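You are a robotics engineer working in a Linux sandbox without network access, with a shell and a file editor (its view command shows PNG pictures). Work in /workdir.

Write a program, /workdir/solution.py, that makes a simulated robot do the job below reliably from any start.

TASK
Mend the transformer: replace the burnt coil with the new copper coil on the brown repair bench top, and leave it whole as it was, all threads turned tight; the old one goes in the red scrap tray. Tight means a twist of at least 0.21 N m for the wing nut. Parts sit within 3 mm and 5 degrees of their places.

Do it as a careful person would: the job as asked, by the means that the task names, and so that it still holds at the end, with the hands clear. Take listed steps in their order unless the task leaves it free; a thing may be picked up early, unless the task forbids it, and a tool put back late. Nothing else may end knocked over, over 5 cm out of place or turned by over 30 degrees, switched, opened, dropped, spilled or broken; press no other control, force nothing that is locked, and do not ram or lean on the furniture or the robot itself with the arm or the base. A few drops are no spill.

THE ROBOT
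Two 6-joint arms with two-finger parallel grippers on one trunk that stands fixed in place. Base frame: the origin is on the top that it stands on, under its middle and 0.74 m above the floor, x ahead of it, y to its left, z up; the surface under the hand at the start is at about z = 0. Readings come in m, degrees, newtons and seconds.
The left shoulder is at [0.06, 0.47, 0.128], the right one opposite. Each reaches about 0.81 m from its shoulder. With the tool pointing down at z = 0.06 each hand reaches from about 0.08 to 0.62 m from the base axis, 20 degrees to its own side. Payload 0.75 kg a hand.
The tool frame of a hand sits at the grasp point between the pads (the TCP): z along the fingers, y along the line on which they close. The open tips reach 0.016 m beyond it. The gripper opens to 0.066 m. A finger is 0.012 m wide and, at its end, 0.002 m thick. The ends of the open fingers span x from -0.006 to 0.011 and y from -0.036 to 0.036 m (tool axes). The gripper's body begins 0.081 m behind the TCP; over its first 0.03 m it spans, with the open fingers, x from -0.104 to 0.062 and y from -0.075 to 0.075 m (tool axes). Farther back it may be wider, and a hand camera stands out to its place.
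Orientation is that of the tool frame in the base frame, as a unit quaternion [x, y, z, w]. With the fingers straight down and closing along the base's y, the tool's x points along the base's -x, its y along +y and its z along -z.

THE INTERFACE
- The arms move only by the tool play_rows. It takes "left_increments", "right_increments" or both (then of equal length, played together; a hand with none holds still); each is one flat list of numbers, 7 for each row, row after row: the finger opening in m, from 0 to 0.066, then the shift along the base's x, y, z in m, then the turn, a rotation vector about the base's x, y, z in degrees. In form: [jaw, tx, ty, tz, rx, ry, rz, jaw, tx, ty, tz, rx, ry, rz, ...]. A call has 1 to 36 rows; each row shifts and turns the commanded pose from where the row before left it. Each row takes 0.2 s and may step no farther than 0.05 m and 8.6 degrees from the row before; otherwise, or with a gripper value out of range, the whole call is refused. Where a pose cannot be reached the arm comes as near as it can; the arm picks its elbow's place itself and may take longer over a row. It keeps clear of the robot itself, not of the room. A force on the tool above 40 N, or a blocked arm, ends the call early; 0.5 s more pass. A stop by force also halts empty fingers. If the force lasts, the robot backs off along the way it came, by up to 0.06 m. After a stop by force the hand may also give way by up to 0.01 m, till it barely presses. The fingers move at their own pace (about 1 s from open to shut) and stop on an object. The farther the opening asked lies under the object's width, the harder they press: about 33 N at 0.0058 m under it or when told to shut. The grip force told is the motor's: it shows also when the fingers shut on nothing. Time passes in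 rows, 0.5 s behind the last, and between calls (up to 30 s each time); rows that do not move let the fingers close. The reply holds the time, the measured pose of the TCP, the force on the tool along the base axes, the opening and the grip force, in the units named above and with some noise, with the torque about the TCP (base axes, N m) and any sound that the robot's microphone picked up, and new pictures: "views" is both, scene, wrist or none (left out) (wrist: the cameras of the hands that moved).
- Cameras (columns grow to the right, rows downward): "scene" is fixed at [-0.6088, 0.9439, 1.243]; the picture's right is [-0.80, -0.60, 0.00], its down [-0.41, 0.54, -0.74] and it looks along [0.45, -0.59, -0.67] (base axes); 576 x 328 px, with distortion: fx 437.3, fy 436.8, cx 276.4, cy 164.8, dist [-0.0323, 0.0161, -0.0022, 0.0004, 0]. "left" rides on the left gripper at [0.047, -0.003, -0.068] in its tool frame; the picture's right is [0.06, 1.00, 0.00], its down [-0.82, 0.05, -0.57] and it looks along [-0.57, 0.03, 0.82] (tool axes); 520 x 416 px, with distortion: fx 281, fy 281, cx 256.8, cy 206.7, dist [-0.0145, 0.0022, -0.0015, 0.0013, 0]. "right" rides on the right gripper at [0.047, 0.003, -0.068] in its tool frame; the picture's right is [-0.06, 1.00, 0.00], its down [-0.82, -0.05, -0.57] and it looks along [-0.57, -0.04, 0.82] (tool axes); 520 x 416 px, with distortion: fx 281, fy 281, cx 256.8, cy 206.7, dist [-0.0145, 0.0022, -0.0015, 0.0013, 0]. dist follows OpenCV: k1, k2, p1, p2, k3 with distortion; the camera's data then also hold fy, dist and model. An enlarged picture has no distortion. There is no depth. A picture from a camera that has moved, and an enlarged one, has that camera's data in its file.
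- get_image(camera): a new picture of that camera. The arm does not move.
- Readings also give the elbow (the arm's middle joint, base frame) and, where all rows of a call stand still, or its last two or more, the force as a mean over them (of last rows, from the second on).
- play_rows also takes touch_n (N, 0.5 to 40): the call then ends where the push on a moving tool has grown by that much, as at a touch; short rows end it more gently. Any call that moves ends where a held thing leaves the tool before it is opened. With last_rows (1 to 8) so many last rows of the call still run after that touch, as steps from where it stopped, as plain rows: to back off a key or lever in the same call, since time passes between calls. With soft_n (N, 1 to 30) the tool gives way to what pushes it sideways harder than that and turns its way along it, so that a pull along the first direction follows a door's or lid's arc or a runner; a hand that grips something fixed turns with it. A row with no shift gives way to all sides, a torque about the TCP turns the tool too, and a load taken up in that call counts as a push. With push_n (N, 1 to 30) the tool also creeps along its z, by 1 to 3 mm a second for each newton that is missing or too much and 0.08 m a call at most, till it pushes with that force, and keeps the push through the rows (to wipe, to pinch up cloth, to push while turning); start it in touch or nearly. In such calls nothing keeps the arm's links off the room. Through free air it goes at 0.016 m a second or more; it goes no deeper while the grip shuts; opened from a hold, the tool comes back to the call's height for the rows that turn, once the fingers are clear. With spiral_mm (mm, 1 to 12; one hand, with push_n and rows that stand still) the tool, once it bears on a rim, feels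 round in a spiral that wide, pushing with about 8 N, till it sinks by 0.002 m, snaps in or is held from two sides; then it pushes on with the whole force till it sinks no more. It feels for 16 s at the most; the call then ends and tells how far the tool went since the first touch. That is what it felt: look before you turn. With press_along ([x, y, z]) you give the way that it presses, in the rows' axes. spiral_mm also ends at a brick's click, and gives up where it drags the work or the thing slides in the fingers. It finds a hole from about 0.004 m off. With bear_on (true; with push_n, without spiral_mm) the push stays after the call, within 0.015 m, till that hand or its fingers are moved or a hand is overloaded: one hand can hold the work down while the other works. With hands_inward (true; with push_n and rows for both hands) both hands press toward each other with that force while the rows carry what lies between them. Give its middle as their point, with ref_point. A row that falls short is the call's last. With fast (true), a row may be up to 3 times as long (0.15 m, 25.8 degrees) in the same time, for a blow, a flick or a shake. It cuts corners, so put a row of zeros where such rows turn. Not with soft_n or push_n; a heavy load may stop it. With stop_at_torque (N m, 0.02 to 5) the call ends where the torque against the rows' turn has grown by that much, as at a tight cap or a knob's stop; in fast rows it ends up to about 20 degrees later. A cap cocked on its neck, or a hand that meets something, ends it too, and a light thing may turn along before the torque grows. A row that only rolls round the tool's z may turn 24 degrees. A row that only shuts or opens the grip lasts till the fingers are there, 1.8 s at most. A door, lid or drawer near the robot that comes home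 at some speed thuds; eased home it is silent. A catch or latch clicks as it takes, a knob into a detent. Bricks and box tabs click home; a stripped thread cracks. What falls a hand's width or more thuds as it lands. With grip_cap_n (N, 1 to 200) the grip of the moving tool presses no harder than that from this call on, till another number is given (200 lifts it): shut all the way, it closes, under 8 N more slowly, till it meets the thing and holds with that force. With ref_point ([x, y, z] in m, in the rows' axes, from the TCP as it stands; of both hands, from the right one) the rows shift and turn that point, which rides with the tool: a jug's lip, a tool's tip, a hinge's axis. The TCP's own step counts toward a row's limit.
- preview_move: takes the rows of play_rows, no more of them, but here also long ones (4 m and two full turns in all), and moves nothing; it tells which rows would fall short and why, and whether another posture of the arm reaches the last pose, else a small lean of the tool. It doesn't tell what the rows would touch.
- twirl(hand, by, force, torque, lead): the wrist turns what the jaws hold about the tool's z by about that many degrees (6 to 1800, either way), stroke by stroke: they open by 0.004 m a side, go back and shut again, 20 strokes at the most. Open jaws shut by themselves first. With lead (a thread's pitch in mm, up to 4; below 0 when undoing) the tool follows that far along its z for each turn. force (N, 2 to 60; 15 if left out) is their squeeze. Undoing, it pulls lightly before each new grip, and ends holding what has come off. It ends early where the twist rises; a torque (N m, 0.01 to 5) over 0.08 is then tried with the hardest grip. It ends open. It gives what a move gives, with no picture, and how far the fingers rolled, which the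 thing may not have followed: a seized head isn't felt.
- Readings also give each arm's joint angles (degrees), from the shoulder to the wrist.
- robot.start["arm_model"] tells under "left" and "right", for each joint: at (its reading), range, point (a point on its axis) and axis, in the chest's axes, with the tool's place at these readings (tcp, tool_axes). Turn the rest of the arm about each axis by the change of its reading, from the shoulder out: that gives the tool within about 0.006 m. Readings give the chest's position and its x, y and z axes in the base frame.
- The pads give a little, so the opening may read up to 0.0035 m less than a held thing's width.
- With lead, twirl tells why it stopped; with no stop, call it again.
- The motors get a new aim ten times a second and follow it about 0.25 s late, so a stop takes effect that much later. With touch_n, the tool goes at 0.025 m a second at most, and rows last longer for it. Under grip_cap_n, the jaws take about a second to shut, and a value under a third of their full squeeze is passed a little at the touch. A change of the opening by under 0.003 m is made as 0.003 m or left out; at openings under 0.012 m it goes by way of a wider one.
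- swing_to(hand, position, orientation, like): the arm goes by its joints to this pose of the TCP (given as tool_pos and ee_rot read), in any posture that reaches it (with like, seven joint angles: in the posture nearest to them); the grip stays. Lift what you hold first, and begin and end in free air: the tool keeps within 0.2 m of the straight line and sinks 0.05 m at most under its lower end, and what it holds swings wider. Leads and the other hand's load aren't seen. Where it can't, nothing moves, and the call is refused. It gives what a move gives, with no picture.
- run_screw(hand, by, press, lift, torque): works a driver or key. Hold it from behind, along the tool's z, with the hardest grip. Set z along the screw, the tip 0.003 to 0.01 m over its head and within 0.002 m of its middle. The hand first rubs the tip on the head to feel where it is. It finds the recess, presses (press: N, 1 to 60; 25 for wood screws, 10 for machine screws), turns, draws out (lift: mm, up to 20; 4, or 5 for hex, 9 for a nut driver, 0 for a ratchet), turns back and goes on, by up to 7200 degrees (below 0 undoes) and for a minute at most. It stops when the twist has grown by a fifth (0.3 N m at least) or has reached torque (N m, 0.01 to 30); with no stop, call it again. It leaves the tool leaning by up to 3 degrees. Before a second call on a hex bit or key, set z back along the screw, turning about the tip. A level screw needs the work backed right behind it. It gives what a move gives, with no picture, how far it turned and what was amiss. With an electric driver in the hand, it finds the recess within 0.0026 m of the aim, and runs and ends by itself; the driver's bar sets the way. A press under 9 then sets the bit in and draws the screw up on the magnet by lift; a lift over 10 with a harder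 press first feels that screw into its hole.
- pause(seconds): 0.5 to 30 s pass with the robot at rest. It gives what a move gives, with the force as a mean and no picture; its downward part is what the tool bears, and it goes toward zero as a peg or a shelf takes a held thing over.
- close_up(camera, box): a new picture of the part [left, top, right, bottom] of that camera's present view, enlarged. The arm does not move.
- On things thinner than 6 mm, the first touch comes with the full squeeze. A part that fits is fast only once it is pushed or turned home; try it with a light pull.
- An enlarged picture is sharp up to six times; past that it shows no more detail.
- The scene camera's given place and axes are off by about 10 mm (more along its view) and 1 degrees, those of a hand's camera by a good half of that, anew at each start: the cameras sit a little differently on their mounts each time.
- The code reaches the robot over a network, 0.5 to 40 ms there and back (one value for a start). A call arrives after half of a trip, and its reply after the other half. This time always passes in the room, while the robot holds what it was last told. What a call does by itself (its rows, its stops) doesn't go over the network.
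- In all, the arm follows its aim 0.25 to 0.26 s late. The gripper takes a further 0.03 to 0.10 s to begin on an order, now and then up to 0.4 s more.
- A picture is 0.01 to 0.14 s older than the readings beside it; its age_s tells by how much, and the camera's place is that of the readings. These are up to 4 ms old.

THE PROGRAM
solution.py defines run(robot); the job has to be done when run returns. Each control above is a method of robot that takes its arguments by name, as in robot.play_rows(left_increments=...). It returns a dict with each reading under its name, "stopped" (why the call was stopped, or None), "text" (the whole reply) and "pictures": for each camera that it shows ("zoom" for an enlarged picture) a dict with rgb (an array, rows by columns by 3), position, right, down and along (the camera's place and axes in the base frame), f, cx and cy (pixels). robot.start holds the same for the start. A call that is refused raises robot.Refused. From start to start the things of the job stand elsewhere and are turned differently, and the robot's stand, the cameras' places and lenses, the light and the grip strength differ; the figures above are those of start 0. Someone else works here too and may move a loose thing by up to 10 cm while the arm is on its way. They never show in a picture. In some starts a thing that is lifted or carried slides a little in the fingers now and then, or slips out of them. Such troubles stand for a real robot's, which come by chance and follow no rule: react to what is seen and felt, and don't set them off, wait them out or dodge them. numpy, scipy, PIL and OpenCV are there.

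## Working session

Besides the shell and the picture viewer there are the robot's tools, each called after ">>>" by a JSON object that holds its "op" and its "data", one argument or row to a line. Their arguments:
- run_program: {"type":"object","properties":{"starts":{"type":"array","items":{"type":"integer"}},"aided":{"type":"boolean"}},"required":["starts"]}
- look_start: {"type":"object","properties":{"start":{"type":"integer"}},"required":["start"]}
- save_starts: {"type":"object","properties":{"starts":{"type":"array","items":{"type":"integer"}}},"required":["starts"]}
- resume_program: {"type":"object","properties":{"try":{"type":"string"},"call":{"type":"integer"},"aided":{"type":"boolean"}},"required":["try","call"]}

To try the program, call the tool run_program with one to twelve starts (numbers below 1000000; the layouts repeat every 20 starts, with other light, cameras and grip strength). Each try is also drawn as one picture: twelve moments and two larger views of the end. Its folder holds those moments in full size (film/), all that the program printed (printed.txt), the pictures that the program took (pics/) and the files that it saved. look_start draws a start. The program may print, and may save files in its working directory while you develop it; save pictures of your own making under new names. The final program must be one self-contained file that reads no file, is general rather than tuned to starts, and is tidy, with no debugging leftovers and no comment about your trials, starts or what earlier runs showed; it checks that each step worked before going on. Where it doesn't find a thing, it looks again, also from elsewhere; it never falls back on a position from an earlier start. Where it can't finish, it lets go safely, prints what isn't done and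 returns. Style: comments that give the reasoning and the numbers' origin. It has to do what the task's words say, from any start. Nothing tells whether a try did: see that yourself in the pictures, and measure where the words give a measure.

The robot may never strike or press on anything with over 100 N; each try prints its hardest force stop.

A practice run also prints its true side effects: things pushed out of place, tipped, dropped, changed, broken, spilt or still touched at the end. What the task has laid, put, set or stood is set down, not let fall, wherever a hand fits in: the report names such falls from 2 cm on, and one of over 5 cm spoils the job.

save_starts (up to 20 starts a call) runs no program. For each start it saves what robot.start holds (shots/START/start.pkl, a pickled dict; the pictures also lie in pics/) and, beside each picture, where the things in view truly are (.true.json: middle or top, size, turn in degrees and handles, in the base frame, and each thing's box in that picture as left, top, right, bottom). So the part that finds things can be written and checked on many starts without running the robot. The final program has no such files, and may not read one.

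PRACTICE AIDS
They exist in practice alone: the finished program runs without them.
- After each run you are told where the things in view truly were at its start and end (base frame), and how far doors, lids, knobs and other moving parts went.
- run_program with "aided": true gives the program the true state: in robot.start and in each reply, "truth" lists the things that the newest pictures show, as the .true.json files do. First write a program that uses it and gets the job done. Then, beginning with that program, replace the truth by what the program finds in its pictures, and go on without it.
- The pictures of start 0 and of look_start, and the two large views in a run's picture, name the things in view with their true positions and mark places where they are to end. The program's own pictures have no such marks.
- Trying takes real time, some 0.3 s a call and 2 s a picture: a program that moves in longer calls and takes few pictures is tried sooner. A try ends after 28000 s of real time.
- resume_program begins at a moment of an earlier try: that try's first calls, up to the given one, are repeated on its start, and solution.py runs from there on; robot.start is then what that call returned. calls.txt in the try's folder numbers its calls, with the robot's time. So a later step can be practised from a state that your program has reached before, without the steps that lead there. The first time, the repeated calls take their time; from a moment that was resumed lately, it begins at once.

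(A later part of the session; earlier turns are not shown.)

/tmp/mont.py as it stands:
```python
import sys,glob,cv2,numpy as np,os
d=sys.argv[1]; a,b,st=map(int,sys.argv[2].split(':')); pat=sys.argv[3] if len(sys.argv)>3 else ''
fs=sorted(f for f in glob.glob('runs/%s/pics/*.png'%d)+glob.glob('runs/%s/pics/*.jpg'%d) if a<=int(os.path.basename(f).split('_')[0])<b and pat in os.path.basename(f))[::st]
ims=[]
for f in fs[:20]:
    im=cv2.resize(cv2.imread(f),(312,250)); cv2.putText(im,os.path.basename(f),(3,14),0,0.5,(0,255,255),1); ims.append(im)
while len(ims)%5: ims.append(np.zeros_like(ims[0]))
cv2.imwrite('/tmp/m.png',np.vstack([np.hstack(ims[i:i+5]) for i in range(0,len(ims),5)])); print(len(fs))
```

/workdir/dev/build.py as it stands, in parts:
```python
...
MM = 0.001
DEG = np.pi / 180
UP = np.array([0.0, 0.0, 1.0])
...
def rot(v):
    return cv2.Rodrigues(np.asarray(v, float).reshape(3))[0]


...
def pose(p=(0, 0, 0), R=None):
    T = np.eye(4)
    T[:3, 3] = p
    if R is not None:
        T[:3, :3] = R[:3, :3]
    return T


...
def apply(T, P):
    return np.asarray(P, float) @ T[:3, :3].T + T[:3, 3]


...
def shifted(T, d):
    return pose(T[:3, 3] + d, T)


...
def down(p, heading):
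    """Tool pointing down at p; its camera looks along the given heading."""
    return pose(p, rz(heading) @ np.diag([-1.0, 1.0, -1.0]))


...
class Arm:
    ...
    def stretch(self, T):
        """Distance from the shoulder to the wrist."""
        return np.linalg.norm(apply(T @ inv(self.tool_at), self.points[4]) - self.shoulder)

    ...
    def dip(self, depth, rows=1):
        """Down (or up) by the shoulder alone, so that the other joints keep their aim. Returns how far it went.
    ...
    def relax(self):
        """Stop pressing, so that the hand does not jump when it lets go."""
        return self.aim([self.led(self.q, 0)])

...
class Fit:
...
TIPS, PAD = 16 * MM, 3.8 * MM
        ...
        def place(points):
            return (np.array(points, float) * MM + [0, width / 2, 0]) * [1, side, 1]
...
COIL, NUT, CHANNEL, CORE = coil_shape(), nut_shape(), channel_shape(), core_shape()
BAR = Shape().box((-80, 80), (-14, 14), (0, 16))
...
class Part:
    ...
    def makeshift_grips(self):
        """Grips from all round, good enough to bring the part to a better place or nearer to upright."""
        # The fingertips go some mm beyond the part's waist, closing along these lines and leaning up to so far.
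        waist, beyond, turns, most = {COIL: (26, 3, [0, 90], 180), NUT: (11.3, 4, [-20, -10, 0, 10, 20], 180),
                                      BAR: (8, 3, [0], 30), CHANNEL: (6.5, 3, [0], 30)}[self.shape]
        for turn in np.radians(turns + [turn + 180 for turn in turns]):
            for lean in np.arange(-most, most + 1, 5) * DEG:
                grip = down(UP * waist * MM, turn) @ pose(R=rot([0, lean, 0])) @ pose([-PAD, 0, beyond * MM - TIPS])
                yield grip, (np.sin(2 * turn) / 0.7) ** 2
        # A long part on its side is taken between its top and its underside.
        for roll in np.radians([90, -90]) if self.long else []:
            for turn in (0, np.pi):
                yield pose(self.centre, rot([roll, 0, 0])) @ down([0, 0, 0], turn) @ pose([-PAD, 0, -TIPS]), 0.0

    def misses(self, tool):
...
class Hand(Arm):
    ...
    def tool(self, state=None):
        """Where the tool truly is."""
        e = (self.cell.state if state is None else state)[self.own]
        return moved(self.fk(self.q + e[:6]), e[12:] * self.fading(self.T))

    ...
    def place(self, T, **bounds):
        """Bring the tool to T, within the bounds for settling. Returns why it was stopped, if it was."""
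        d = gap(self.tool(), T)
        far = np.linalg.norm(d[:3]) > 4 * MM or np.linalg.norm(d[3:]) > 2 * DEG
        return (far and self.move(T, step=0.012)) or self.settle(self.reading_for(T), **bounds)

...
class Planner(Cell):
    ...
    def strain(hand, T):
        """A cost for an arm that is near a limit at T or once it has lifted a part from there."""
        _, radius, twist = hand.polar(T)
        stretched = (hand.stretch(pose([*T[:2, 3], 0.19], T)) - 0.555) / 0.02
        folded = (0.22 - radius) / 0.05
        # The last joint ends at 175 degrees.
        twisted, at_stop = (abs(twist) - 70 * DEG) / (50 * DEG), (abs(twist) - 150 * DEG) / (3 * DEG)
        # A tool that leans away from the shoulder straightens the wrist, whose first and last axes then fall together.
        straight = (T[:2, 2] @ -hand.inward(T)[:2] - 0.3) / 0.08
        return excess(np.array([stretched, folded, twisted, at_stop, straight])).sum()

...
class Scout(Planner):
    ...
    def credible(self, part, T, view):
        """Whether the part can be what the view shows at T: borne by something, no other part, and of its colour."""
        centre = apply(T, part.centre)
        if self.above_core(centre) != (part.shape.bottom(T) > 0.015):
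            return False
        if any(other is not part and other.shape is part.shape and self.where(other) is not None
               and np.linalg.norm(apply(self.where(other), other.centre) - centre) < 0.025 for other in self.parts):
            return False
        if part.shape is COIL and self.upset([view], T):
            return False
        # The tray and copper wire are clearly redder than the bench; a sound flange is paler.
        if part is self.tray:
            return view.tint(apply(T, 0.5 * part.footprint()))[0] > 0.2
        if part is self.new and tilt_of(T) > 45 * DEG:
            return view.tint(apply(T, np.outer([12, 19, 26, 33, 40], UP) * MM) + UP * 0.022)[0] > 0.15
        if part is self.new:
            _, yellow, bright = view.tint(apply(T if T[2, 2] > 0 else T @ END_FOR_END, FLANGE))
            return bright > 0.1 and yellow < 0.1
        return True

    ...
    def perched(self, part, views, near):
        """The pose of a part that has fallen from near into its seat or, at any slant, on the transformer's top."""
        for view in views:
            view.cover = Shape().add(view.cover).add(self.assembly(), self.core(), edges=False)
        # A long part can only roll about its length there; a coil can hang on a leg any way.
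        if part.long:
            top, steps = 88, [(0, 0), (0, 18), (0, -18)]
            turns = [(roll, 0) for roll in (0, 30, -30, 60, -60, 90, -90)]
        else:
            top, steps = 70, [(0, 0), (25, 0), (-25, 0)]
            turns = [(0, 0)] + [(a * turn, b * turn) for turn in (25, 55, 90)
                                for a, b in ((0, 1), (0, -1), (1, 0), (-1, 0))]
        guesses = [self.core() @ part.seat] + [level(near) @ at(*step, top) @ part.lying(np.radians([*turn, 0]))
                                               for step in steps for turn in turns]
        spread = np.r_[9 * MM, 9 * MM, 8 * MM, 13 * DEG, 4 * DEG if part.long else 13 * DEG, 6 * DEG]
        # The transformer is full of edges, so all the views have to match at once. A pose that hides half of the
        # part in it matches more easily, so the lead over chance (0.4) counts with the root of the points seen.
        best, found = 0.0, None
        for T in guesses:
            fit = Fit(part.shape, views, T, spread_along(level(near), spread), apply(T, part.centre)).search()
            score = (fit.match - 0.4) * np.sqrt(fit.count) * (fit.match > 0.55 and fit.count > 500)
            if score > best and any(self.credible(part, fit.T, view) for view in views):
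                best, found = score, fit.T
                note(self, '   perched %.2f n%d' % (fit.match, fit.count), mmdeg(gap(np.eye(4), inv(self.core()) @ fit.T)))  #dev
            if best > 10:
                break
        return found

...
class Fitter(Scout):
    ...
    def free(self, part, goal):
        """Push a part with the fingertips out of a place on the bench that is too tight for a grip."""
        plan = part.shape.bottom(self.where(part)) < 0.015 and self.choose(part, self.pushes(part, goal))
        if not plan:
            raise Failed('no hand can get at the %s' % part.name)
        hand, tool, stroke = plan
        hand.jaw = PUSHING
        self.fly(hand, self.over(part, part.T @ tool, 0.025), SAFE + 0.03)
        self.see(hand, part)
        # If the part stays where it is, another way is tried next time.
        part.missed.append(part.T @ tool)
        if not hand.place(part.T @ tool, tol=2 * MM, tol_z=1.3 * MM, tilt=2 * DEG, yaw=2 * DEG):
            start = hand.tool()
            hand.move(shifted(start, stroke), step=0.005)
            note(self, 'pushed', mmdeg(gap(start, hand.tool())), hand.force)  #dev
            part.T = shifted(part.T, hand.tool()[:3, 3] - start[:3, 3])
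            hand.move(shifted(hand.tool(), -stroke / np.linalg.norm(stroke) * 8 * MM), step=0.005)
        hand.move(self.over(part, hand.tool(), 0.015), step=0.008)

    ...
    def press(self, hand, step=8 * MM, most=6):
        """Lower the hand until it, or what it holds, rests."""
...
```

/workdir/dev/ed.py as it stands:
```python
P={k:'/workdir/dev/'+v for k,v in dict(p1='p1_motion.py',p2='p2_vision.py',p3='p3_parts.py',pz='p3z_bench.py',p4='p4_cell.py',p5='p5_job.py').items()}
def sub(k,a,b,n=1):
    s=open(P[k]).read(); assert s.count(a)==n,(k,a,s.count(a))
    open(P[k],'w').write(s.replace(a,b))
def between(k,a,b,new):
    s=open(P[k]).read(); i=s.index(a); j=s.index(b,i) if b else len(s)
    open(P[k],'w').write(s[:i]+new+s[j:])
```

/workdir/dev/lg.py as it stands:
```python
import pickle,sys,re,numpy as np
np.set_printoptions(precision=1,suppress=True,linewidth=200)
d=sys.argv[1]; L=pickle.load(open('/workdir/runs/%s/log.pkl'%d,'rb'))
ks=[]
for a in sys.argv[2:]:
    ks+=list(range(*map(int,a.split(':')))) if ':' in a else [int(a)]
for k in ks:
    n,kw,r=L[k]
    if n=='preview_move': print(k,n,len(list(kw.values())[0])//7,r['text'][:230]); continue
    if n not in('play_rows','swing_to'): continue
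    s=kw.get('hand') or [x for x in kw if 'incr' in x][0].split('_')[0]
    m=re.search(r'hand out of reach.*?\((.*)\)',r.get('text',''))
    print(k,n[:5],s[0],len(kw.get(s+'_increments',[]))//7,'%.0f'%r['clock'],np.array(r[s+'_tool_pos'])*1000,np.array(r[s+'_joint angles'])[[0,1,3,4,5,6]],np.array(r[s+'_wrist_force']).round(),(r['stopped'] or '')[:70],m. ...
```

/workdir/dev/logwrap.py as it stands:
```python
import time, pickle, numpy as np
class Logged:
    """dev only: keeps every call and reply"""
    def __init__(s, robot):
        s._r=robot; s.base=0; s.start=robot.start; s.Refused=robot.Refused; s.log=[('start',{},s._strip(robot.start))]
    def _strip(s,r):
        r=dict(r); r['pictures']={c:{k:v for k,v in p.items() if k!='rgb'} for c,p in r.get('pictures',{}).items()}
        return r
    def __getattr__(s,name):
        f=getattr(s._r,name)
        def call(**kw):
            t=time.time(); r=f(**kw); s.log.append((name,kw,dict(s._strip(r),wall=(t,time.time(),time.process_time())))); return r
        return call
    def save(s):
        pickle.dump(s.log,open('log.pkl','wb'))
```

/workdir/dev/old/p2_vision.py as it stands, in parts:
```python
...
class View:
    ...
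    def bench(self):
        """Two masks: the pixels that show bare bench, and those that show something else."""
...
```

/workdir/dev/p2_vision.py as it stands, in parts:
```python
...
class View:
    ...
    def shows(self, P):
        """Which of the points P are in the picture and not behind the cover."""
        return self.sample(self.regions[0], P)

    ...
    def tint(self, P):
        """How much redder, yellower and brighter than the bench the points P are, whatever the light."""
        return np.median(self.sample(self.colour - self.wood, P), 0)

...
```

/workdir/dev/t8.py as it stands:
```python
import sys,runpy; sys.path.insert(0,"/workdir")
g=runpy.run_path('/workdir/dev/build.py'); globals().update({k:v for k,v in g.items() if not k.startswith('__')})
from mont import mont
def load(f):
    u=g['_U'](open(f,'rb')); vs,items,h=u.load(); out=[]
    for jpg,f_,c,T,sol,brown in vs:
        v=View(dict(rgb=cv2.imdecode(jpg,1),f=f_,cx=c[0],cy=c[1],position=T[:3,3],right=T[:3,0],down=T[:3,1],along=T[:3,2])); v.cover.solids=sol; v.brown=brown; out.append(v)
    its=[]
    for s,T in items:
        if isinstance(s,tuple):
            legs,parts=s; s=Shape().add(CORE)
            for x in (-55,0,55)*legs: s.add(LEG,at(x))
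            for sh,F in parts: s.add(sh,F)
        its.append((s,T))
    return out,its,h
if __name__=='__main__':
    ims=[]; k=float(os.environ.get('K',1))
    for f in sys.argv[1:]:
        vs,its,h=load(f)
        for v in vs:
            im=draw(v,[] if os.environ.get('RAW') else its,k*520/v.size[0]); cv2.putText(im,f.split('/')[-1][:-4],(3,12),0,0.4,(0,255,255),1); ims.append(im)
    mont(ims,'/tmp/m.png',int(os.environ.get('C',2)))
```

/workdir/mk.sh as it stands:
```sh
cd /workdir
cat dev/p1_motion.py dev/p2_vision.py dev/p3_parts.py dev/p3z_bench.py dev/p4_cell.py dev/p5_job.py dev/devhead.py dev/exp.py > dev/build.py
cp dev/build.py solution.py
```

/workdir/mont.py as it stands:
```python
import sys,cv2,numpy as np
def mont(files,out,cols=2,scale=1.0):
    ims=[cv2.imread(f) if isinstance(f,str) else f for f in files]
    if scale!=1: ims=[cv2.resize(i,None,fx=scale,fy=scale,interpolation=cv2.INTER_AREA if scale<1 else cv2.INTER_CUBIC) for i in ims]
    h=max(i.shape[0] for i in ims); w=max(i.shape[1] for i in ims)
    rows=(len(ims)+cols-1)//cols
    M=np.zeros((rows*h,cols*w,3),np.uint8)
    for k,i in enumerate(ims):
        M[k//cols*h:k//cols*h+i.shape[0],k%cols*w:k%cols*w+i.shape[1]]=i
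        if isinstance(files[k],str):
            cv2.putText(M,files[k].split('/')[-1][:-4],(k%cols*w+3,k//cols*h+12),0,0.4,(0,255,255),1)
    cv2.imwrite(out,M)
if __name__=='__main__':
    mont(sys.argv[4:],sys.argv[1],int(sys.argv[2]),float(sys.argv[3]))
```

```bash
cd /workdir; d=$(ls -d runs/* | tail -1); echo $d; grep -a "LOCATED\|MISHAP\| plan \|pushed\|PLAN\|Error\|STOPPED\|ENDED" $d/notes.txt | cut -c1-140 | head -30
```

```text
runs/057_start14
[11 686] LOCATED burnt coil False [186.73  15.78  26.58 -65.13  70.03  56.48] was [186.92  13.97  26.   -66.87  72.79  55.43]
[11 686] NO PLAN [155.15 179.31 201.21 217.38 223.04 234.32 250.89 258.47]
[12 686] plan burnt coil #0 15.3 left [0.01 0.05 0.  ] twist 66 tilt 15 lean 90
[19 730] pushed [ 8.97 47.93  1.52 -0.4  -0.    0.06] [-0.6 -1.6  1. ]
[21 735] MISHAP Missing scrap ['burnt coil']
[30 751] LOCATED burnt coil False [190.52  52.28  26.3  -61.73  72.01  54.54] was [195.88  63.18  28.2  -63.69  68.91  57.87]
[31 751] plan burnt coil #0 22.2 left True twist -34 tilt 31 lean 60
[43 788] MISHAP Crooked scrap ['']
[63 809] plan burnt coil #0 0.0 left False twist -0 tilt 0 lean 0
```

>>> {"op": "resume_program", "data": {
  "try": "056_start17",
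  "call": 614,
  "aided": true
}}

```text
start 17: the program ran to its end; ended at 1156 s after 91 calls; force stops 4, the hardest at 44 N; side effects: none; picture: runs/058_start17/film.png
truly, at the start (base frame, m): copper coil middle [0.205, 0.015, 0.056], turned -90.0 degrees; copper coil middle [0.189, -0.233, 0.03], turned -156.0 degrees; copper coil middle [0.205, -0.095, 0.056], turned -90.0 degrees; laminated bar middle [0.205, -0.04, 0.088], turned -90.0 degrees; clamp channel middle [0.205, -0.04, 0.093], turned -90.0 degrees; wing nut middle [0.205, 0.046, 0.107], turned -90.0 degrees; wing nut middle [0.205, -0.126, 0.107], turned -90.0 degrees; burnt coil middle [0.205, -0.04, 0.056], turned -90.0 degrees; red scrap tray top [0.235, 0.235, 0.004], turned -90.0 degrees; leaflet middle [0.466, 0.028, 0.133], turned -99.0 degrees; transformer core middle [0.205, -0.04, 0.057], turned -90.0 degrees; red scrap tray middle [0.235, 0.235, 0.015], turned -90.0 degrees
truly, at the end (base frame, m): copper coil middle [0.205, 0.015, 0.056], turned -90.0 degrees; copper coil middle [0.205, -0.04, 0.056], turned -90.0 degrees; copper coil middle [0.205, -0.095, 0.056], turned -90.0 degrees; laminated bar middle [0.205, -0.041, 0.088], turned -90.0 degrees; clamp channel middle [0.137, -0.063, 0.006], turned -86.0 degrees; wing nut middle [0.089, 0.12, 0.009], turned -174.0 degrees; wing nut middle [0.076, -0.153, 0.009], turned -28.0 degrees; burnt coil middle [0.237, 0.235, 0.034], turned -53.0 degrees; red scrap tray top [0.235, 0.235, 0.004], turned -90.0 degrees; transformer core middle [0.205, -0.04, 0.057], turned -90.0 degrees; red scrap tray middle [0.235, 0.235, 0.015], turned -90.0 degrees; leaflet middle [0.466, 0.028, 0.133], turned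 -99.0 degrees; yellow wound tooth middle [-0.065, -0.3, 0.034], turned -84.0 degrees
step 9 Failed('no hand can get at the clamp channel')
```

>>> {"op": "resume_program", "data": {
  "try": "056_start8",
  "call": 355,
  "aided": true
}}

```text
start 8: the program ran to its end; ended at 1129 s after 399 calls; force stops 4, the hardest at 41 N; side effects: none; picture: runs/059_start8/film.png
truly, at the start (base frame, m): copper coil middle [0.155, 0.015, 0.056], turned -90.0 degrees; copper coil middle [-0.042, -0.162, 0.03], turned 56.0 degrees; copper coil middle [0.155, -0.095, 0.056], turned -90.0 degrees; clamp channel middle [0.155, -0.04, 0.093], turned -90.0 degrees; wing nut middle [0.155, 0.046, 0.107], turned -90.0 degrees; wing nut middle [0.155, -0.126, 0.107], turned -90.0 degrees; burnt coil middle [0.155, -0.04, 0.056], turned -90.0 degrees; red scrap tray top [0.185, 0.235, 0.004], turned -90.0 degrees; leaflet middle [0.448, 0.033, 0.133], turned -97.0 degrees; transformer core middle [0.155, -0.04, 0.057], turned -90.0 degrees; red scrap tray middle [0.185, 0.235, 0.015], turned -90.0 degrees
truly, at the end (base frame, m): copper coil middle [0.155, 0.015, 0.056], turned -90.0 degrees; copper coil middle [-0.042, -0.162, 0.03], turned 56.0 degrees; copper coil middle [0.155, -0.094, 0.056], turned -90.0 degrees; laminated bar middle [0.162, -0.04, 0.088], turned -89.0 degrees; clamp channel middle [0.149, -0.111, 0.1], turned -86.0 degrees; wing nut middle [0.035, 0.135, 0.009], turned -157.0 degrees; wing nut middle [0.22, -0.241, 0.009], turned -34.0 degrees; burnt coil middle [0.154, -0.04, 0.056], turned -89.0 degrees; red scrap tray top [0.185, 0.235, 0.004], turned -90.0 degrees; transformer core middle [0.155, -0.04, 0.057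], turned -90.0 degrees; leaflet middle [0.448, 0.033, 0.133], turned -97.0 degrees; yellow wound tooth middle [-0.115, -0.3, 0.034], turned -84.0 degrees; red scrap tray middle [0.185, 0.235, 0.015], turned -90.0 degrees
step 4 Failed('too many mishaps')
```

>>> {"op": "resume_program", "data": {
  "try": "056_start6",
  "call": 556,
  "aided": true
}}

```text
start 6: the program ran to its end; ended at 1498 s after 383 calls; force stops 8, the hardest at 49 N; side effects: none; picture: runs/060_start6/film.png
truly, at the start (base frame, m): copper coil middle [0.155, 0.065, 0.056], turned -90.0 degrees; copper coil middle [0.107, -0.167, 0.03], turned 116.0 degrees; copper coil middle [0.155, -0.045, 0.056], turned -90.0 degrees; clamp channel middle [0.155, 0.01, 0.093], turned -90.0 degrees; wing nut middle [0.155, 0.096, 0.107], turned -90.0 degrees; wing nut middle [0.155, -0.076, 0.107], turned -90.0 degrees; burnt coil middle [0.155, 0.01, 0.056], turned -90.0 degrees; red scrap tray top [0.185, 0.285, 0.004], turned -90.0 degrees; red scrap tray middle [0.185, 0.285, 0.015], turned -90.0 degrees; transformer core middle [0.155, 0.01, 0.057], turned -90.0 degrees; leaflet middle [0.366, -0.168, 0.133], turned -102.0 degrees
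truly, at the end (base frame, m): copper coil middle [0.147, 0.03, 0.056], turned -83.0 degrees; copper coil middle [0.152, -0.024, 0.056], turned 95.0 degrees; copper coil middle [0.156, -0.079, 0.056], turned -85.0 degrees; laminated bar middle [0.114, 0.178, 0.014], turned -75.0 degrees; clamp channel middle [0.077, 0.106, 0.006], turned -88.0 degrees; wing nut middle [0.014, 0.176, 0.009], turned -153.0 degrees; wing nut middle [-0.029, -0.171, 0.009], turned -7.0 degrees; burnt coil middle [0.183, 0.288, 0.034], turned -55.0 degrees; red scrap tray top [0.185, 0.285, 0.004], turned -90.0 degrees; transformer core middle [0.151, -0.024, 0.057], turned -85.0 degrees; red scrap tray middle [0.185, 0.285, 0.015], turned -90.0 degrees; leaflet middle [0.366, -0.168, 0.133], turned -102.0 degrees; yellow wound tooth middle [-0.115, -0.25, 0.034], turned -84.0 degrees
step 8 Failed('too many mishaps')
```

>>> {"op": "resume_program", "data": {
  "try": "056_start11",
  "call": 345,
  "aided": true
}}

```text
start 11: the program ran to its end; ended at 627 s after 82 calls; force stops 0; side effects: none; picture: runs/061_start11/film.png
truly, at the start (base frame, m): copper coil middle [0.155, 0.015, 0.056], turned -90.0 degrees; copper coil middle [-0.037, -0.133, 0.03], turned 14.0 degrees; copper coil middle [0.155, -0.095, 0.056], turned -90.0 degrees; laminated bar middle [0.155, -0.04, 0.088], turned -90.0 degrees; clamp channel middle [0.155, -0.04, 0.093], turned -90.0 degrees; wing nut middle [0.155, 0.046, 0.107], turned -90.0 degrees; wing nut middle [0.155, -0.126, 0.107], turned -90.0 degrees; burnt coil middle [0.155, -0.04, 0.056], turned -90.0 degrees; red scrap tray top [0.185, 0.235, 0.004], turned -90.0 degrees; leaflet middle [0.353, -0.127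, 0.133], turned -100.0 degrees; red scrap tray middle [0.185, 0.235, 0.015], turned -90.0 degrees; transformer core middle [0.155, -0.04, 0.057], turned -90.0 degrees
truly, at the end (base frame, m): copper coil middle [0.155, 0.015, 0.056], turned -90.0 degrees; copper coil middle [-0.037, -0.133, 0.03], turned 14.0 degrees; copper coil middle [0.155, -0.095, 0.056], turned -90.0 degrees; laminated bar middle [0.111, -0.267, 0.008], turned -154.0 degrees; clamp channel middle [-0.17, -0.174, 0.006], turned -102.0 degrees; wing nut middle [0.034, 0.149, 0.009], turned -157.0 degrees; wing nut middle [0.035, -0.22, 0.009], turned 7.0 degrees; burnt coil middle [0.155, -0.04, 0.056], turned -90.0 degrees; red scrap tray top [0.185, 0.235, 0.004], turned -90.0 degrees; transformer core middle [0.155, -0.04, 0.057], turned -90.0 degrees; yellow wound tooth middle [-0.115, -0.3, 0.034], turned -84.0 degrees; red scrap tray middle [0.185, 0.235, 0.015], turned -90.0 degrees; leaflet middle [0.353, -0.127, 0.133], turned -100.0 degrees
done 6
```

```bash
cd /workdir; cp dev/old/r052/solution.py solution.py; for d in $(ls -d runs/* | tail -4); do echo $d; grep -a "LOCATED\|MISHAP\| plan \|pushed\|PLAN\|Error\|STOPPED\|ENDED" $d/notes.txt | cut -c1-105 | head -16; done
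```

```text
runs/058_start17
[2 888] NO PLAN [1525.08 1555.13 1598.98 1622.63 1623.86 1637.07 1639.49 1652.86]
[3 888] plan clamp channel #0 11.5 right [ 0.01 -0.12  0.  ] twist -79 tilt 25 lean 27
[12 920] ENDED stopped in row 4 (right hand): the force on the tool passed its limit at 41 N (the reading
[14 923] MISHAP Missing install ['clamp channel']
[23 940] LOCATED clamp channel False [139.29 -83.72  -6.13   3.38  -1.97 -86.38] was [142.73 -80.9   -9.1
[23 940] NO PLAN [781.96 797.61 801.01 816.82 821.3  828.95 868.44 875.63]
[24 940] plan clamp channel #0 21.2 right [ 0.01 -0.12  0.  ] twist -79 tilt 25 lean 22
[29 975] ENDED stopped in row 4 (right hand): the force on the tool passed its limit at 44 N (the reading
[31 977] MISHAP Missing install ['clamp channel']
[40 995] LOCATED clamp channel False [139.89 -98.96  -6.81   2.76  -0.85 -86.56] was [147.12 -80.44 -10.6
[40 995] NO PLAN [565.35 584.28 610.07 656.52 706.43 716.35 726.35 744.69]
[41 995] plan clamp channel #0 32.5 right [ 0.   -0.08  0.  ] twist -79 tilt 25 lean 23
[46 1028] ENDED out of reach
[48 1030] MISHAP Missing install ['clamp channel']
[57 1048] LOCATED clamp channel False [140.96 -67.87  -6.51  -0.09   1.81 -86.61] was [144.75 -79.69  -6.
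[57 1048] NO PLAN [1266.42 1282.05 1296.17 1311.95 1320.58 1328.2  1357.47 1365.25]
runs/059_start8
[11 555] LOCATED clamp channel False [ 157.83 -111.55   98.64   54.44  -54.14  -73.45] was [ 145.03 -109.
[12 555] plan clamp channel #0 32.8 right True twist 18 tilt 19 lean 90
[40 593] MISHAP Missing lay_aside ['clamp channel']
[49 609] LOCATED clamp channel False [ 157.88 -111.73   97.83   54.17  -53.59  -74.13] was [ 157.91 -112.
[50 609] plan clamp channel #0 42.9 right True twist 18 tilt 20 lean 90
[78 647] MISHAP Missing lay_aside ['clamp channel']
[87 663] LOCATED clamp channel False [ 157.87 -111.76   97.73   54.05  -53.5   -74.22] was [ 157.03 -111.
[88 663] plan clamp channel #0 53.1 right True twist 17 tilt 20 lean 90
[118 704] MISHAP Missing lay_aside ['clamp channel']
[127 719] LOCATED clamp channel False [ 157.84 -111.51   98.     54.02  -53.58  -74.36] was [ 157.37 -111
[128 719] plan clamp channel #0 53.7 right True twist -162 tilt 20 lean 90
[158 759] MISHAP Missing lay_aside ['clamp channel']
[167 780] LOCATED clamp channel False [ 157.54 -111.09   97.84   53.9   -53.69  -74.34] was [ 157.8  -110
[168 780] plan clamp channel #0 65.7 right True twist 17 tilt 20 lean 90
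[191 811] ENDED stopped in row 4 (right hand): the force on the tool passed its limit at 40 N (the readin
[195 816] MISHAP Missing lay_aside ['clamp channel']
runs/060_start6
[11 817] LOCATED laminated bar False [ 74.17 133.95  -8.62  -2.06   3.13 -88.93] was [109.84 170.63  13.3
[12 817] plan laminated bar #0 46.4 left True twist -2 tilt 10 lean 10
[23 844] ENDED stopped in row 4 (left hand): the force on the tool passed its limit at 42 N (the readings
[27 848] MISHAP Missing install ['laminated bar']
[37 865] LOCATED laminated bar False [ 74.66 101.98   6.77   0.83  -9.26 -88.49] was [ 75.7   99.02  -9.9
[38 865] plan laminated bar #0 28.8 left False twist -0 tilt 8 lean 0
[67 919] MISHAP Missing install ['laminated bar']
[77 936] LOCATED laminated bar False [109.13 170.11  15.95 -77.05  57.28 -55.65] was [ 75.99 104.89  -6.5
[80 956] plan laminated bar #0 78.6 right True twist 22 tilt 1 lean 90
[82 962] ENDED stopped in row 30 (right hand): the force on the tool passed its limit at 40 N (the readin
[83 963] STOPPED stopped in row 30 (right hand): the force on the tool passed its limit at 40 N (the read
[84 964] ENDED stopped in row 3 (right hand): the force on the tool passed its limit at 40 N (the reading
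[109 993] ENDED stopped in row 4 (right hand): the force on the tool passed its limit at 40 N (the readin
[113 997] MISHAP Missing install ['laminated bar']
[115 999] ENDED stopped in row 5 (right hand): the force on the tool passed its limit at 40 N (the readin
[116 1000] STOPPED stopped in row 5 (right hand): the force on the tool passed its limit at 40 N (the rea
runs/061_start11
[11 535] LOCATED clamp channel True [161.56 -36.2   85.97   0.58  -0.77 -90.69] was [163.04 -34.31  99.45
[12 535] plan clamp channel #0 1.9 right False twist 12 tilt 1 lean 0
[48 583] plan laminated bar #0 2.8 right False twist 12 tilt 0 lean 0
```

```bash
cd /workdir; sed -n 1,9p runs/058_start17/notes.txt | cut -c1-150; echo; grep -a "gripped\|see clamp" runs/059_start8/notes.txt | head -6 | cut -c1-130; python3 dev/lg.py 058_start17 9:14 | cut -c1-210; ls runs/058_start17/*see*.pkl runs/059_start8/*see*.pkl | head -8 | tr '\n' ' '; C=4 K=0.75 python3 dev/t8.py $(ls runs/058_start17/*see*.pkl | head -2) $(ls runs/059_start8/*see*.pkl | head -2)
```

```text
[2 888] NO PLAN [1525.08 1555.13 1598.98 1622.63 1623.86 1637.07 1639.49 1652.86]
[3 888] plan clamp channel #0 11.5 right [ 0.01 -0.12  0.  ] twist -79 tilt 25 lean 27
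[4 888]  fly right #0 top 0.165 cost 0.1
[7 913]    see clamp channel 0.72 n611 (1) [ 6.31  1.74 -0.62 -1.79  1.15 -0.58]
[12 920] ENDED stopped in row 4 (right hand): the force on the tool passed its limit at 41 N (the readings are from after the stop); the commanded pos
[14 923] MISHAP Missing install ['clamp channel']
[15 923]  fly right #0 top 0.180 cost 0.1
[18 929]  fly right #0 top 0.180 cost 0.0
[21 934]  fly right #0 top 0.180 cost 0.0

[16 562]    see clamp channel 0.85 n634 (1) [-0.09 -0.69 -0.03  0.7  -0.15 -0.02]
[20 566]    see clamp channel 0.85 n1082 (1) [ 0.17 -0.04 -0.3   0.21 -0.18 -0.08]
[37 590] gripped clamp channel None 0.0499 0.7 [ 3.67 -0.53  2.27  0.08 -0.21 -0.51]
[54 616]    see clamp channel 0.85 n657 (1) [-1.12  0.25  0.43 -0.03  1.94  0.08]
[58 620]    see clamp channel 0.77 n1086 (1) [ 0.27 -0.41 -0.36  0.56 -0.84 -0.32]
[75 644] gripped clamp channel None 0.0488 0.0 [ 0.18  0.41  5.    0.41 -0.09  0.17]
9 play_ r 4 916 [129.   36.5  15.9] [ 90.7  39.4  74.5 -23.6  69.4 101.1] [ -4. -14.  12.]  
10 play_ r 4 918 [129.1  36.8  15.9] [ 90.6  39.4  74.5 -23.6  69.3 101.4] [ -4. -20.  15.]  
11 play_ r 4 919 [129.2  36.8  15.8] [ 90.6  39.2  74.7 -23.6  69.  101.4] [-4. -7. 20.]  
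12 play_ r 4 920 [129.1  36.8  16. ] [ 90.6  39.2  74.7 -23.6  69.  101.4] [-1.  0.  3.] stopped in row 4 (right hand): the force on the tool passed its limit  
13 swing r 0 921 [129.3  38.4  15.7] [ 90.6  39.2  74.8 -23.6  68.4 101.4] [-2.  5.  8.]  
runs/058_start17/v0007_see.pkl runs/058_start17/v0028_see.pkl runs/058_start17/v0045_see.pkl runs/058_start17/v0062_see.pkl runs/058_start17/v0079_see.pkl runs/059_start8/v0016_see.pkl runs/059_start8/v0020_see.pkl runs/059_start8/v0054_see.pkl 
```

View /tmp/m.png

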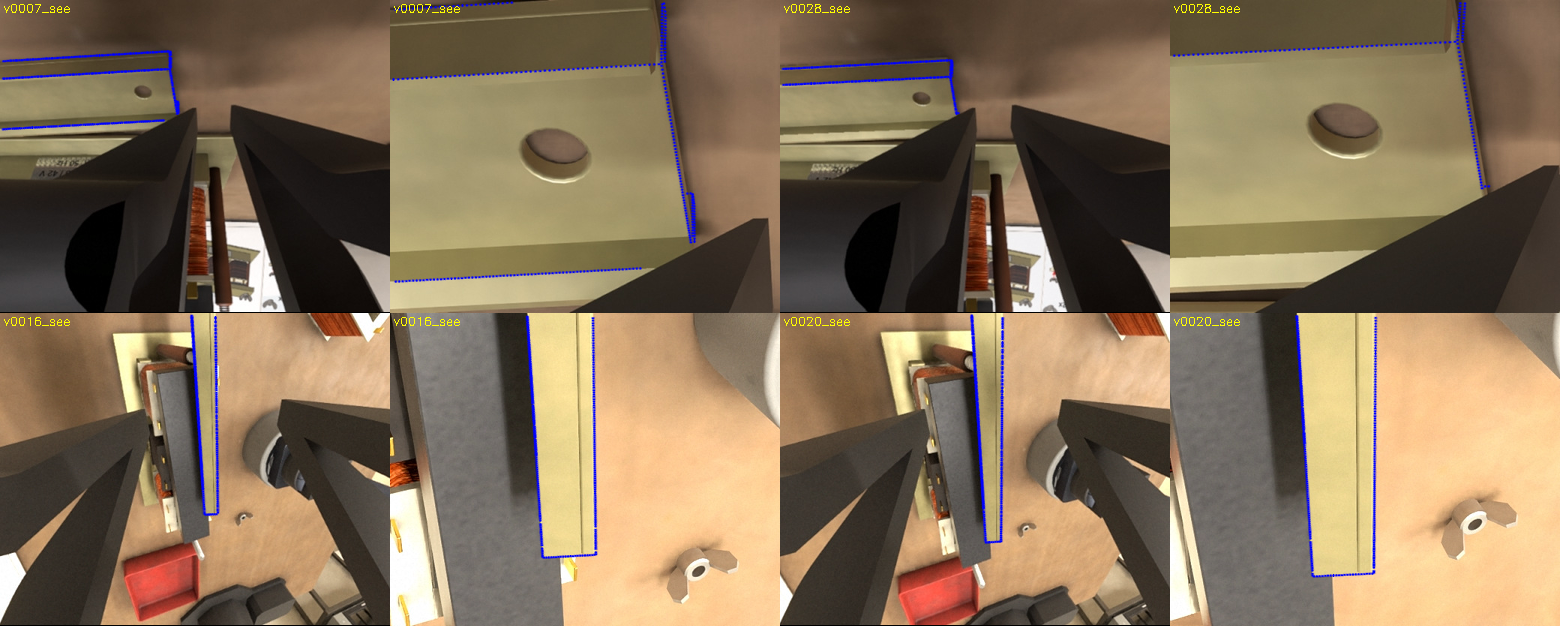

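```bash
cd /workdir; grep -n "    def tint" -A7 dev/p2_vision.py; grep -n "REACH =" -B2 dev/p*.py; cat > dev/u3.py <<'E'
from u1 import *
import glob
out={'bar':[],'channel':[]}
fs=sorted(glob.glob('runs/05[016]_*/v*_search.pkl'))+sorted(glob.glob('runs/04[0-8]_*/v*_search.pkl'))+sorted(glob.glob('runs/05[01]_*/v0[3-6]*_see.pkl'))[::3]
for f in fs:
    try: vs,its,h=load(f)
    except Exception as e: continue
    if not its: continue
    s,T=its[0]
    k='bar' if s is BAR else 'channel' if s is CHANNEL else None
    if not k: continue
    size=np.array((160,28,16) if k=='bar' else (200,35,11))*MM
    for v in (vs if 'search' in f else vs[:1]):
        P=apply(T,np.outer(np.linspace(-.4,.4,9),[size[0],0,0])+UP*size[2]/2); P[:,2]=apply(T,s.points)[:,2].max()
        out[k].append(v.tint(P))
for k,a in out.items():
    a=np.array(a); print(k,len(a),np.isnan(a).any(1).sum()); print(np.nanpercentile(a,[0,2,10,50,90,98,100],axis=0).T)
E
python3 dev/u3.py
```

```text
183:    def tint(self, P):
184-        """How much redder, yellower and brighter than the bench the points P are, whatever the light."""
185-        return np.median(self.sample(self.colour - self.wood, P), 0)
186-
187-    def cluttered(self, P):
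188-        """Which of the points P show something else than the bench or the cover, and which show the bench."""
189-        return self.sample(self.regions[0] & ~self.bare, P), self.sample(self.bare, P)
190-
dev/p4_cell.py-15-                   np.array([0.5, 0.5, 0.8]) * MM, [0.2 * DEG] * 3]
dev/p4_cell.py-16-    # Upper arm and forearm make 0.606 m; at this stretch the elbow is still bent by 25 degrees.
dev/p4_cell.py:17:    REACH = 0.592
bar 124 0
[[-0.24 -0.23 -0.22 -0.2  -0.15  0.    0.01]
 [-0.29 -0.28 -0.27 -0.25 -0.18  0.    0.04]
 [-1.26 -1.19 -0.87 -0.45 -0.01  0.1   0.36]]
channel 147 0
[[-0.18 -0.16 -0.16 -0.14 -0.1   0.    0.  ]
 [ 0.    0.    0.02  0.07  0.13  0.15  0.18]
 [-0.54 -0.4  -0.23  0.13  0.37  0.49  0.69]]
```

```bash
cd /workdir; cat > /tmp/e1.py <<'E'
from ed import *
sub('p5', '''        # The tray and copper wire are clearly redder than the bench; a sound flange is paler.
''', '''        if part.long:
            # Bar and channel are of much the same shape, but only the bar is far less yellow than the bench.
            P = apply(T, part.centre + np.outer(np.linspace(-0.07, 0.07, 15), [1, 0, 0]))
            P = P[view.shows(P)]
            return len(P) > 0 and (view.tint(P)[1] < -0.1) == (part.shape is BAR)
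        # The tray and copper wire are clearly redder than the bench; a sound flange is paler.
''')
sub('p5', '''        stretched = (hand.stretch(pose([*T[:2, 3], 0.19], T)) - 0.555) / 0.02
''', '''        stretch = hand.stretch(pose([*T[:2, 3], 0.19], T))
        # Well beyond its reach at that height, the hand could not clear the transformer on its way.
        stretched, too_low = (stretch - 0.555) / 0.02, (stretch - hand.REACH - 0.03) / 0.002
''')
sub('p5', "np.array([stretched, folded,", "np.array([stretched, too_low, folded,")
sub('p5', '''        if not hand.place(part.T @ tool, tol=2 * MM, tol_z=1.3 * MM, tilt=2 * DEG, yaw=2 * DEG):
            start = hand.tool()
''', '''        if not hand.place(shifted(part.T @ tool, UP * 0.015), tol=2 * MM, tol_z=3 * MM, tilt=2 * DEG, yaw=2 * DEG):
            # From one side the part's height is seen badly, so the bench is felt for.
            self.press(hand, 5 * MM)
            hand.relax()
            hand.dip(-5 * MM)
            start = hand.tool()
''')
sub('p3', '''        # A long part on its side is taken between its top and its underside.
''', '''        # A long part on its side is taken between its top and its underside, by the upper 9 mm.
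''')
sub('p3', '''                yield pose(self.centre, rot([roll, 0, 0])) @ down([0, 0, 0], turn) @ pose([-PAD, 0, -TIPS]), 0.0
''', '''                tips = down(UP * (self.size[1] / 2 - 9 * MM), turn)
                yield pose(self.centre, rot([roll, 0, 0])) @ tips @ pose([-PAD, 0, -TIPS]), 0.0
''')
E
cd dev; PYTHONPATH=. python3 /tmp/e1.py; cd ..; sh mk.sh; grep -n "    def shows" -A6 dev/p2_vision.py
```

```text
141:    def shows(self, P):
142-        """Which of the points P are in the picture and not behind the cover."""
143-        return self.sample(self.regions[0], P)
144-
145-    @recent
146-    def vivid(self):
147-        """The picture for finding edges. Olive steel on brown wood differs in hue alone, so hue counts double."""
```

>>> {"op": "resume_program", "data": {
  "try": "056_start17",
  "call": 614,
  "aided": true
}}

```text
start 17: the program ran to its end; ended at 949 s after 26 calls; force stops 0; side effects: none; picture: runs/062_start17/film.png
truly, at the start (base frame, m): copper coil middle [0.205, 0.015, 0.056], turned -90.0 degrees; copper coil middle [0.189, -0.233, 0.03], turned -156.0 degrees; copper coil middle [0.205, -0.095, 0.056], turned -90.0 degrees; laminated bar middle [0.205, -0.04, 0.088], turned -90.0 degrees; clamp channel middle [0.205, -0.04, 0.093], turned -90.0 degrees; wing nut middle [0.205, 0.046, 0.107], turned -90.0 degrees; wing nut middle [0.205, -0.126, 0.107], turned -90.0 degrees; burnt coil middle [0.205, -0.04, 0.056], turned -90.0 degrees; red scrap tray top [0.235, 0.235, 0.004], turned -90.0 degrees; leaflet middle [0.466, 0.028, 0.133], turned -99.0 degrees; transformer core middle [0.205, -0.04, 0.057], turned -90.0 degrees; red scrap tray middle [0.235, 0.235, 0.015], turned -90.0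 degrees
truly, at the end (base frame, m): 
step 9 Failed('no hand can get at the clamp channel')
```

>>> {"op": "resume_program", "data": {
  "try": "056_start8",
  "call": 355,
  "aided": true
}}

```text
start 8: the program ran to its end; ended at 697 s after 125 calls; force stops 0; side effects: none; picture: runs/063_start8/film.png
truly, at the start (base frame, m): copper coil middle [0.155, 0.015, 0.056], turned -90.0 degrees; copper coil middle [-0.042, -0.162, 0.03], turned 56.0 degrees; copper coil middle [0.155, -0.095, 0.056], turned -90.0 degrees; clamp channel middle [0.155, -0.04, 0.093], turned -90.0 degrees; wing nut middle [0.155, 0.046, 0.107], turned -90.0 degrees; wing nut middle [0.155, -0.126, 0.107], turned -90.0 degrees; burnt coil middle [0.155, -0.04, 0.056], turned -90.0 degrees; red scrap tray top [0.185, 0.235, 0.004], turned -90.0 degrees; leaflet middle [0.448, 0.033, 0.133], turned -97.0 degrees; transformer core middle [0.155, -0.04, 0.057], turned -90.0 degrees; red scrap tray middle [0.185, 0.235, 0.015], turned -90.0 degrees
truly, at the end (base frame, m): copper coil middle [0.155, 0.015, 0.056], turned -90.0 degrees; copper coil middle [-0.042, -0.162, 0.03], turned 56.0 degrees; copper coil middle [0.156, -0.095, 0.056], turned -90.0 degrees; laminated bar middle [0.069, -0.235, 0.008], turned -67.0 degrees; clamp channel middle [0.304, -0.301, 0.006], turned -147.0 degrees; wing nut middle [0.035, 0.135, 0.009], turned -157.0 degrees; wing nut middle [0.22, -0.241, 0.009], turned -34.0 degrees; burnt coil middle [0.156, -0.039, 0.056], turned -90.0 degrees; red scrap tray top [0.185, 0.235, 0.004], turned -90.0 degrees; yellow wound tooth middle [-0.115, -0.3, 0.034], turned -84.0 degrees; transformer core middle [0.155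, -0.04, 0.057], turned -90.0 degrees; red scrap tray middle [0.185, 0.235, 0.015], turned -90.0 degrees; leaflet middle [0.448, 0.033, 0.133], turned -97.0 degrees
done 6
```

>>> {"op": "resume_program", "data": {
  "try": "056_start6",
  "call": 556,
  "aided": true
}}

```text
start 6: the program ran to its end; ended at 1068 s after 193 calls; force stops 1, the hardest at 40 N; side effects: none; picture: runs/064_start6/film.png
truly, at the start (base frame, m): copper coil middle [0.155, 0.065, 0.056], turned -90.0 degrees; copper coil middle [0.107, -0.167, 0.03], turned 116.0 degrees; copper coil middle [0.155, -0.045, 0.056], turned -90.0 degrees; clamp channel middle [0.155, 0.01, 0.093], turned -90.0 degrees; wing nut middle [0.155, 0.096, 0.107], turned -90.0 degrees; wing nut middle [0.155, -0.076, 0.107], turned -90.0 degrees; burnt coil middle [0.155, 0.01, 0.056], turned -90.0 degrees; red scrap tray top [0.185, 0.285, 0.004], turned -90.0 degrees; red scrap tray middle [0.185, 0.285, 0.015], turned -90.0 degrees; transformer core middle [0.155, 0.01, 0.057], turned -90.0 degrees; leaflet middle [0.366, -0.168, 0.133], turned -102.0 degrees
truly, at the end (base frame, m): copper coil middle [0.155, 0.065, 0.056], turned -89.0 degrees; copper coil middle [0.155, 0.01, 0.056], turned 90.0 degrees; copper coil middle [0.155, -0.045, 0.056], turned -90.0 degrees; laminated bar middle [0.154, 0.01, 0.088], turned -90.0 degrees; clamp channel middle [0.077, 0.111, 0.006], turned -89.0 degrees; wing nut middle [0.014, 0.176, 0.009], turned -153.0 degrees; wing nut middle [-0.029, -0.171, 0.009], turned -7.0 degrees; burnt coil middle [0.183, 0.288, 0.034], turned -55.0 degrees; red scrap tray top [0.185, 0.285, 0.004], turned -90.0 degrees; transformer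 core middle [0.155, 0.01, 0.057], turned -90.0 degrees; leaflet middle [0.366, -0.168, 0.133], turned -102.0 degrees; red scrap tray middle [0.185, 0.285, 0.015], turned -90.0 degrees; yellow wound tooth middle [-0.115, -0.25, 0.034], turned -84.0 degrees
done 9
```

```bash
cd /workdir; cp dev/old/r052/solution.py solution.py; for d in $(ls -d runs/* | tail -3); do echo $d; grep -a "LOCATED\|MISHAP\| plan \|pushed\|PLAN\|Error\|STOPPED\|ENDED\|gripped" $d/notes.txt | cut -c1-105 | head -14; done
```

```text
runs/062_start17
[2 888] NO PLAN [1525.08 1598.98 1622.63 1623.86 1637.15 1639.49 1652.94 1658.75]
[3 888] plan clamp channel #0 11.5 right [ 0.01 -0.12  0.  ] twist -79 tilt 25 lean 27
[15 928] pushed [   7.13 -121.68   -0.56   -0.19   -0.01   -0.04] [ 0.3 -2.2  0.1]
[17 931] MISHAP Missing install ['clamp channel']
[26 949] LOCATED clamp channel False [ 137.9   -79.17   14.87 -131.23  122.35    7.01] was [ 150.02 -202.
[26 949] NO PLAN [22148.6  22155.55 22164.85 22232.33]
[26 949] NO PLAN [11032.63 11032.75 11033.78 11034.22 11034.3  11034.4  11039.91 11040.03]
runs/063_start8
[11 555] LOCATED clamp channel False [ 157.86 -111.93   97.84   54.53  -53.06  -74.3 ] was [ 145.03 -109.
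[12 555] plan clamp channel #0 26.6 right True twist 18 tilt 20 lean 90
[21 569] gripped clamp channel None 0.0105 25.6 [-0.1  -0.88 -0.59  0.08 -0.01 -0.21]
[24 571] MISHAP Crooked lay_aside ['']
[44 592] plan laminated bar #0 2.5 right False twist 12 tilt 0 lean 0
[53 606] gripped laminated bar None 0.0278 27.6 [-0.77 -1.05 -0.51 -0.11  0.03 -0.04]
[60 612] ENDED stopped in row 5 (right hand): the held thing left the tool; the commanded pose is now the
[61 612] MISHAP Missing lay_aside ['laminated bar']
[70 626] LOCATED laminated bar False [175.07 -47.06  82.01   5.69  -7.98 -67.71] was [165.51 -48.55 149.2
[71 626] plan laminated bar #0 3.3 right False twist 37 tilt 9 lean 0
[81 641] gripped laminated bar None 0.0277 28.7 [ 0.14 -0.47 -0.39  0.27  0.16  0.12]
[82 643] ENDED stopped in row 8 (right hand): the held thing left the tool; the commanded pose is now the
[83 644] MISHAP Missing lay_aside ['laminated bar']
[92 660] LOCATED laminated bar False [176.25 -44.82  82.14   5.22  -7.78 -69.17] was [179.32 -42.58 120.0
runs/064_start6
[11 817] LOCATED laminated bar False [108.21 171.3   17.15 -78.04  56.18 -57.69] was [109.84 170.63  13.3
[12 817] plan laminated bar #0 26.4 left True twist 6 tilt 2 lean 90
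[23 848] gripped laminated bar None 0.0158 25.8 [-1.57 -0.45 -0.33 -0.27  0.25  0.01]
[26 850] MISHAP Crooked install ['']
[47 874] plan laminated bar #0 1.9 left False twist 6 tilt 3 lean 0
[51 879] MISHAP Missing install ['laminated bar']
[60 894] LOCATED laminated bar False [-47.53 173.97  11.74 -61.63  81.28 -81.57] was [ -62.09  179.27   -
[61 894] plan laminated bar #0 25.1 left True twist 2 tilt 1 lean 90
[72 913] gripped laminated bar None 0.0158 25.3 [-0.37 -0.44 -0.72 -0.18  0.23  0.04]
[75 915] MISHAP Crooked install ['']
[109 955] plan laminated bar #0 1.9 left False twist 0 tilt 0 lean 0
[119 968] ENDED stopped in row 4 (left hand): the force on the tool passed its limit at 40 N (the reading
[120 968] gripped laminated bar stopped in row 4 (left hand): the force on the tool passed its limit at 4
[123 972] MISHAP Missing install ['laminated bar']
```

```bash
cd /workdir; sed -n '/pushed/,$p' runs/062_start17/notes.txt | grep -a "spot\|perched" | cut -c1-130 | head -8; python3 dev/lg.py 062_start17 8:17 | cut -c1-100; grep -a "see lam\|gripped\|load " runs/064_start6/notes.txt | sed -n 9,17p | cut -c1-125; C=3 K=0.8 python3 dev/t8.py runs/062_start17/v0026_search.pkl $(ls runs/064_start6/*see*.pkl | awk -F'/v' '$2+0>100 && $2+0<120' | tail -2)
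```

```text
[26 949]    spot clamp channel 0.80 n182 [ 137.9   -79.17   14.87 -119.7  -128.38   -0.68] [0.91]
8 play_ r 5 914 [132.4  35.6  16. ] [ 90.3  39.4  74.3 -23.5  69.7 100.7] [-1. -5. -0.]  
9 play_ r 4 915 [132.5  36.6  16. ] [ 90.2  39.4  74.3 -23.5  69.4 100.7] [-0.  6. -1.]  
10 play_ r 4 917 [132.5  36.9  18.9] [ 90.2  39.1  74.4 -23.6  69.5 101.1] [1. 2. 0.]  
11 play_ r 6 918 [132.7  36.1  15.8] [ 90.3  39.4  74.4 -23.7  69.6 101.1] [-0.  4.  3.]  
12 play_ r 6 920 [132.6  36.3  15.8] [ 90.4  39.5  74.3 -23.9  69.6 101.1] [0. 2. 6.]  
13 play_ r 1 921 [132.6  36.1  15.8] [ 90.4  39.5  74.4 -23.9  69.6 101.1] [-1. 13.  5.]  
14 play_ r 4 922 [132.4  36.5  20.7] [ 90.4  38.8  74.5 -23.7  69.6 101.1] [-0.  0.  0.]  
15 play_ r 28 928 [139.3 -86.2  20.5] [ 89.6  19.1 109.6 -27.5  55.9 108.4] [ 0. -2.  0.]  
16 play_ r 5 930 [139.2 -77.6  19.3] [ 89.6  20.6 107.3 -27.2  56.9 107.8] [-0.  7.  2.]  
[65 904]    see laminated bar 0.86 n463 (1) [-0.73 -1.99 -2.22 -1.42 -0.3   0.5 ]
[69 908]    see laminated bar 0.85 n485 (1) [ 0.24 -0.14  0.94  0.63 -0.17 -0.01]
[72 913] gripped laminated bar None 0.0158 25.3 [-0.37 -0.44 -0.72 -0.18  0.23  0.04]
[75 915]    load 0.37 n486 [-1.26  6.4  13.29 22.39 -6.36 -2.39] in hand [  0.51 -20.27 -13.24  89.83  -0.22  -0.15]
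[81 920]    load 0.37 n548 [ 0.12  7.51 19.28 16.54 -5.17 -1.69] in hand [  0.51 -20.27 -13.24  89.83  -0.22  -0.15]
[85 924]    load 0.40 n603 [-5.07  9.15  4.78  6.04 -2.5   3.77] in hand [ 6.95 -5.2  -6.01 32.1  -7.76 -1.48]
[108 955]    see laminated bar 0.83 n609 (1) [ -3.87  -5.76 -15.74   0.78   1.41   1.3 ]
[113 961]    see laminated bar 0.85 n475 (1) [-0.36  0.67 -1.13 -0.37  0.18 -0.05]
[118 966]    see laminated bar 0.85 n479 (1) [ 0.04  0.07  0.01  0.02  0.04 -0.04]
```

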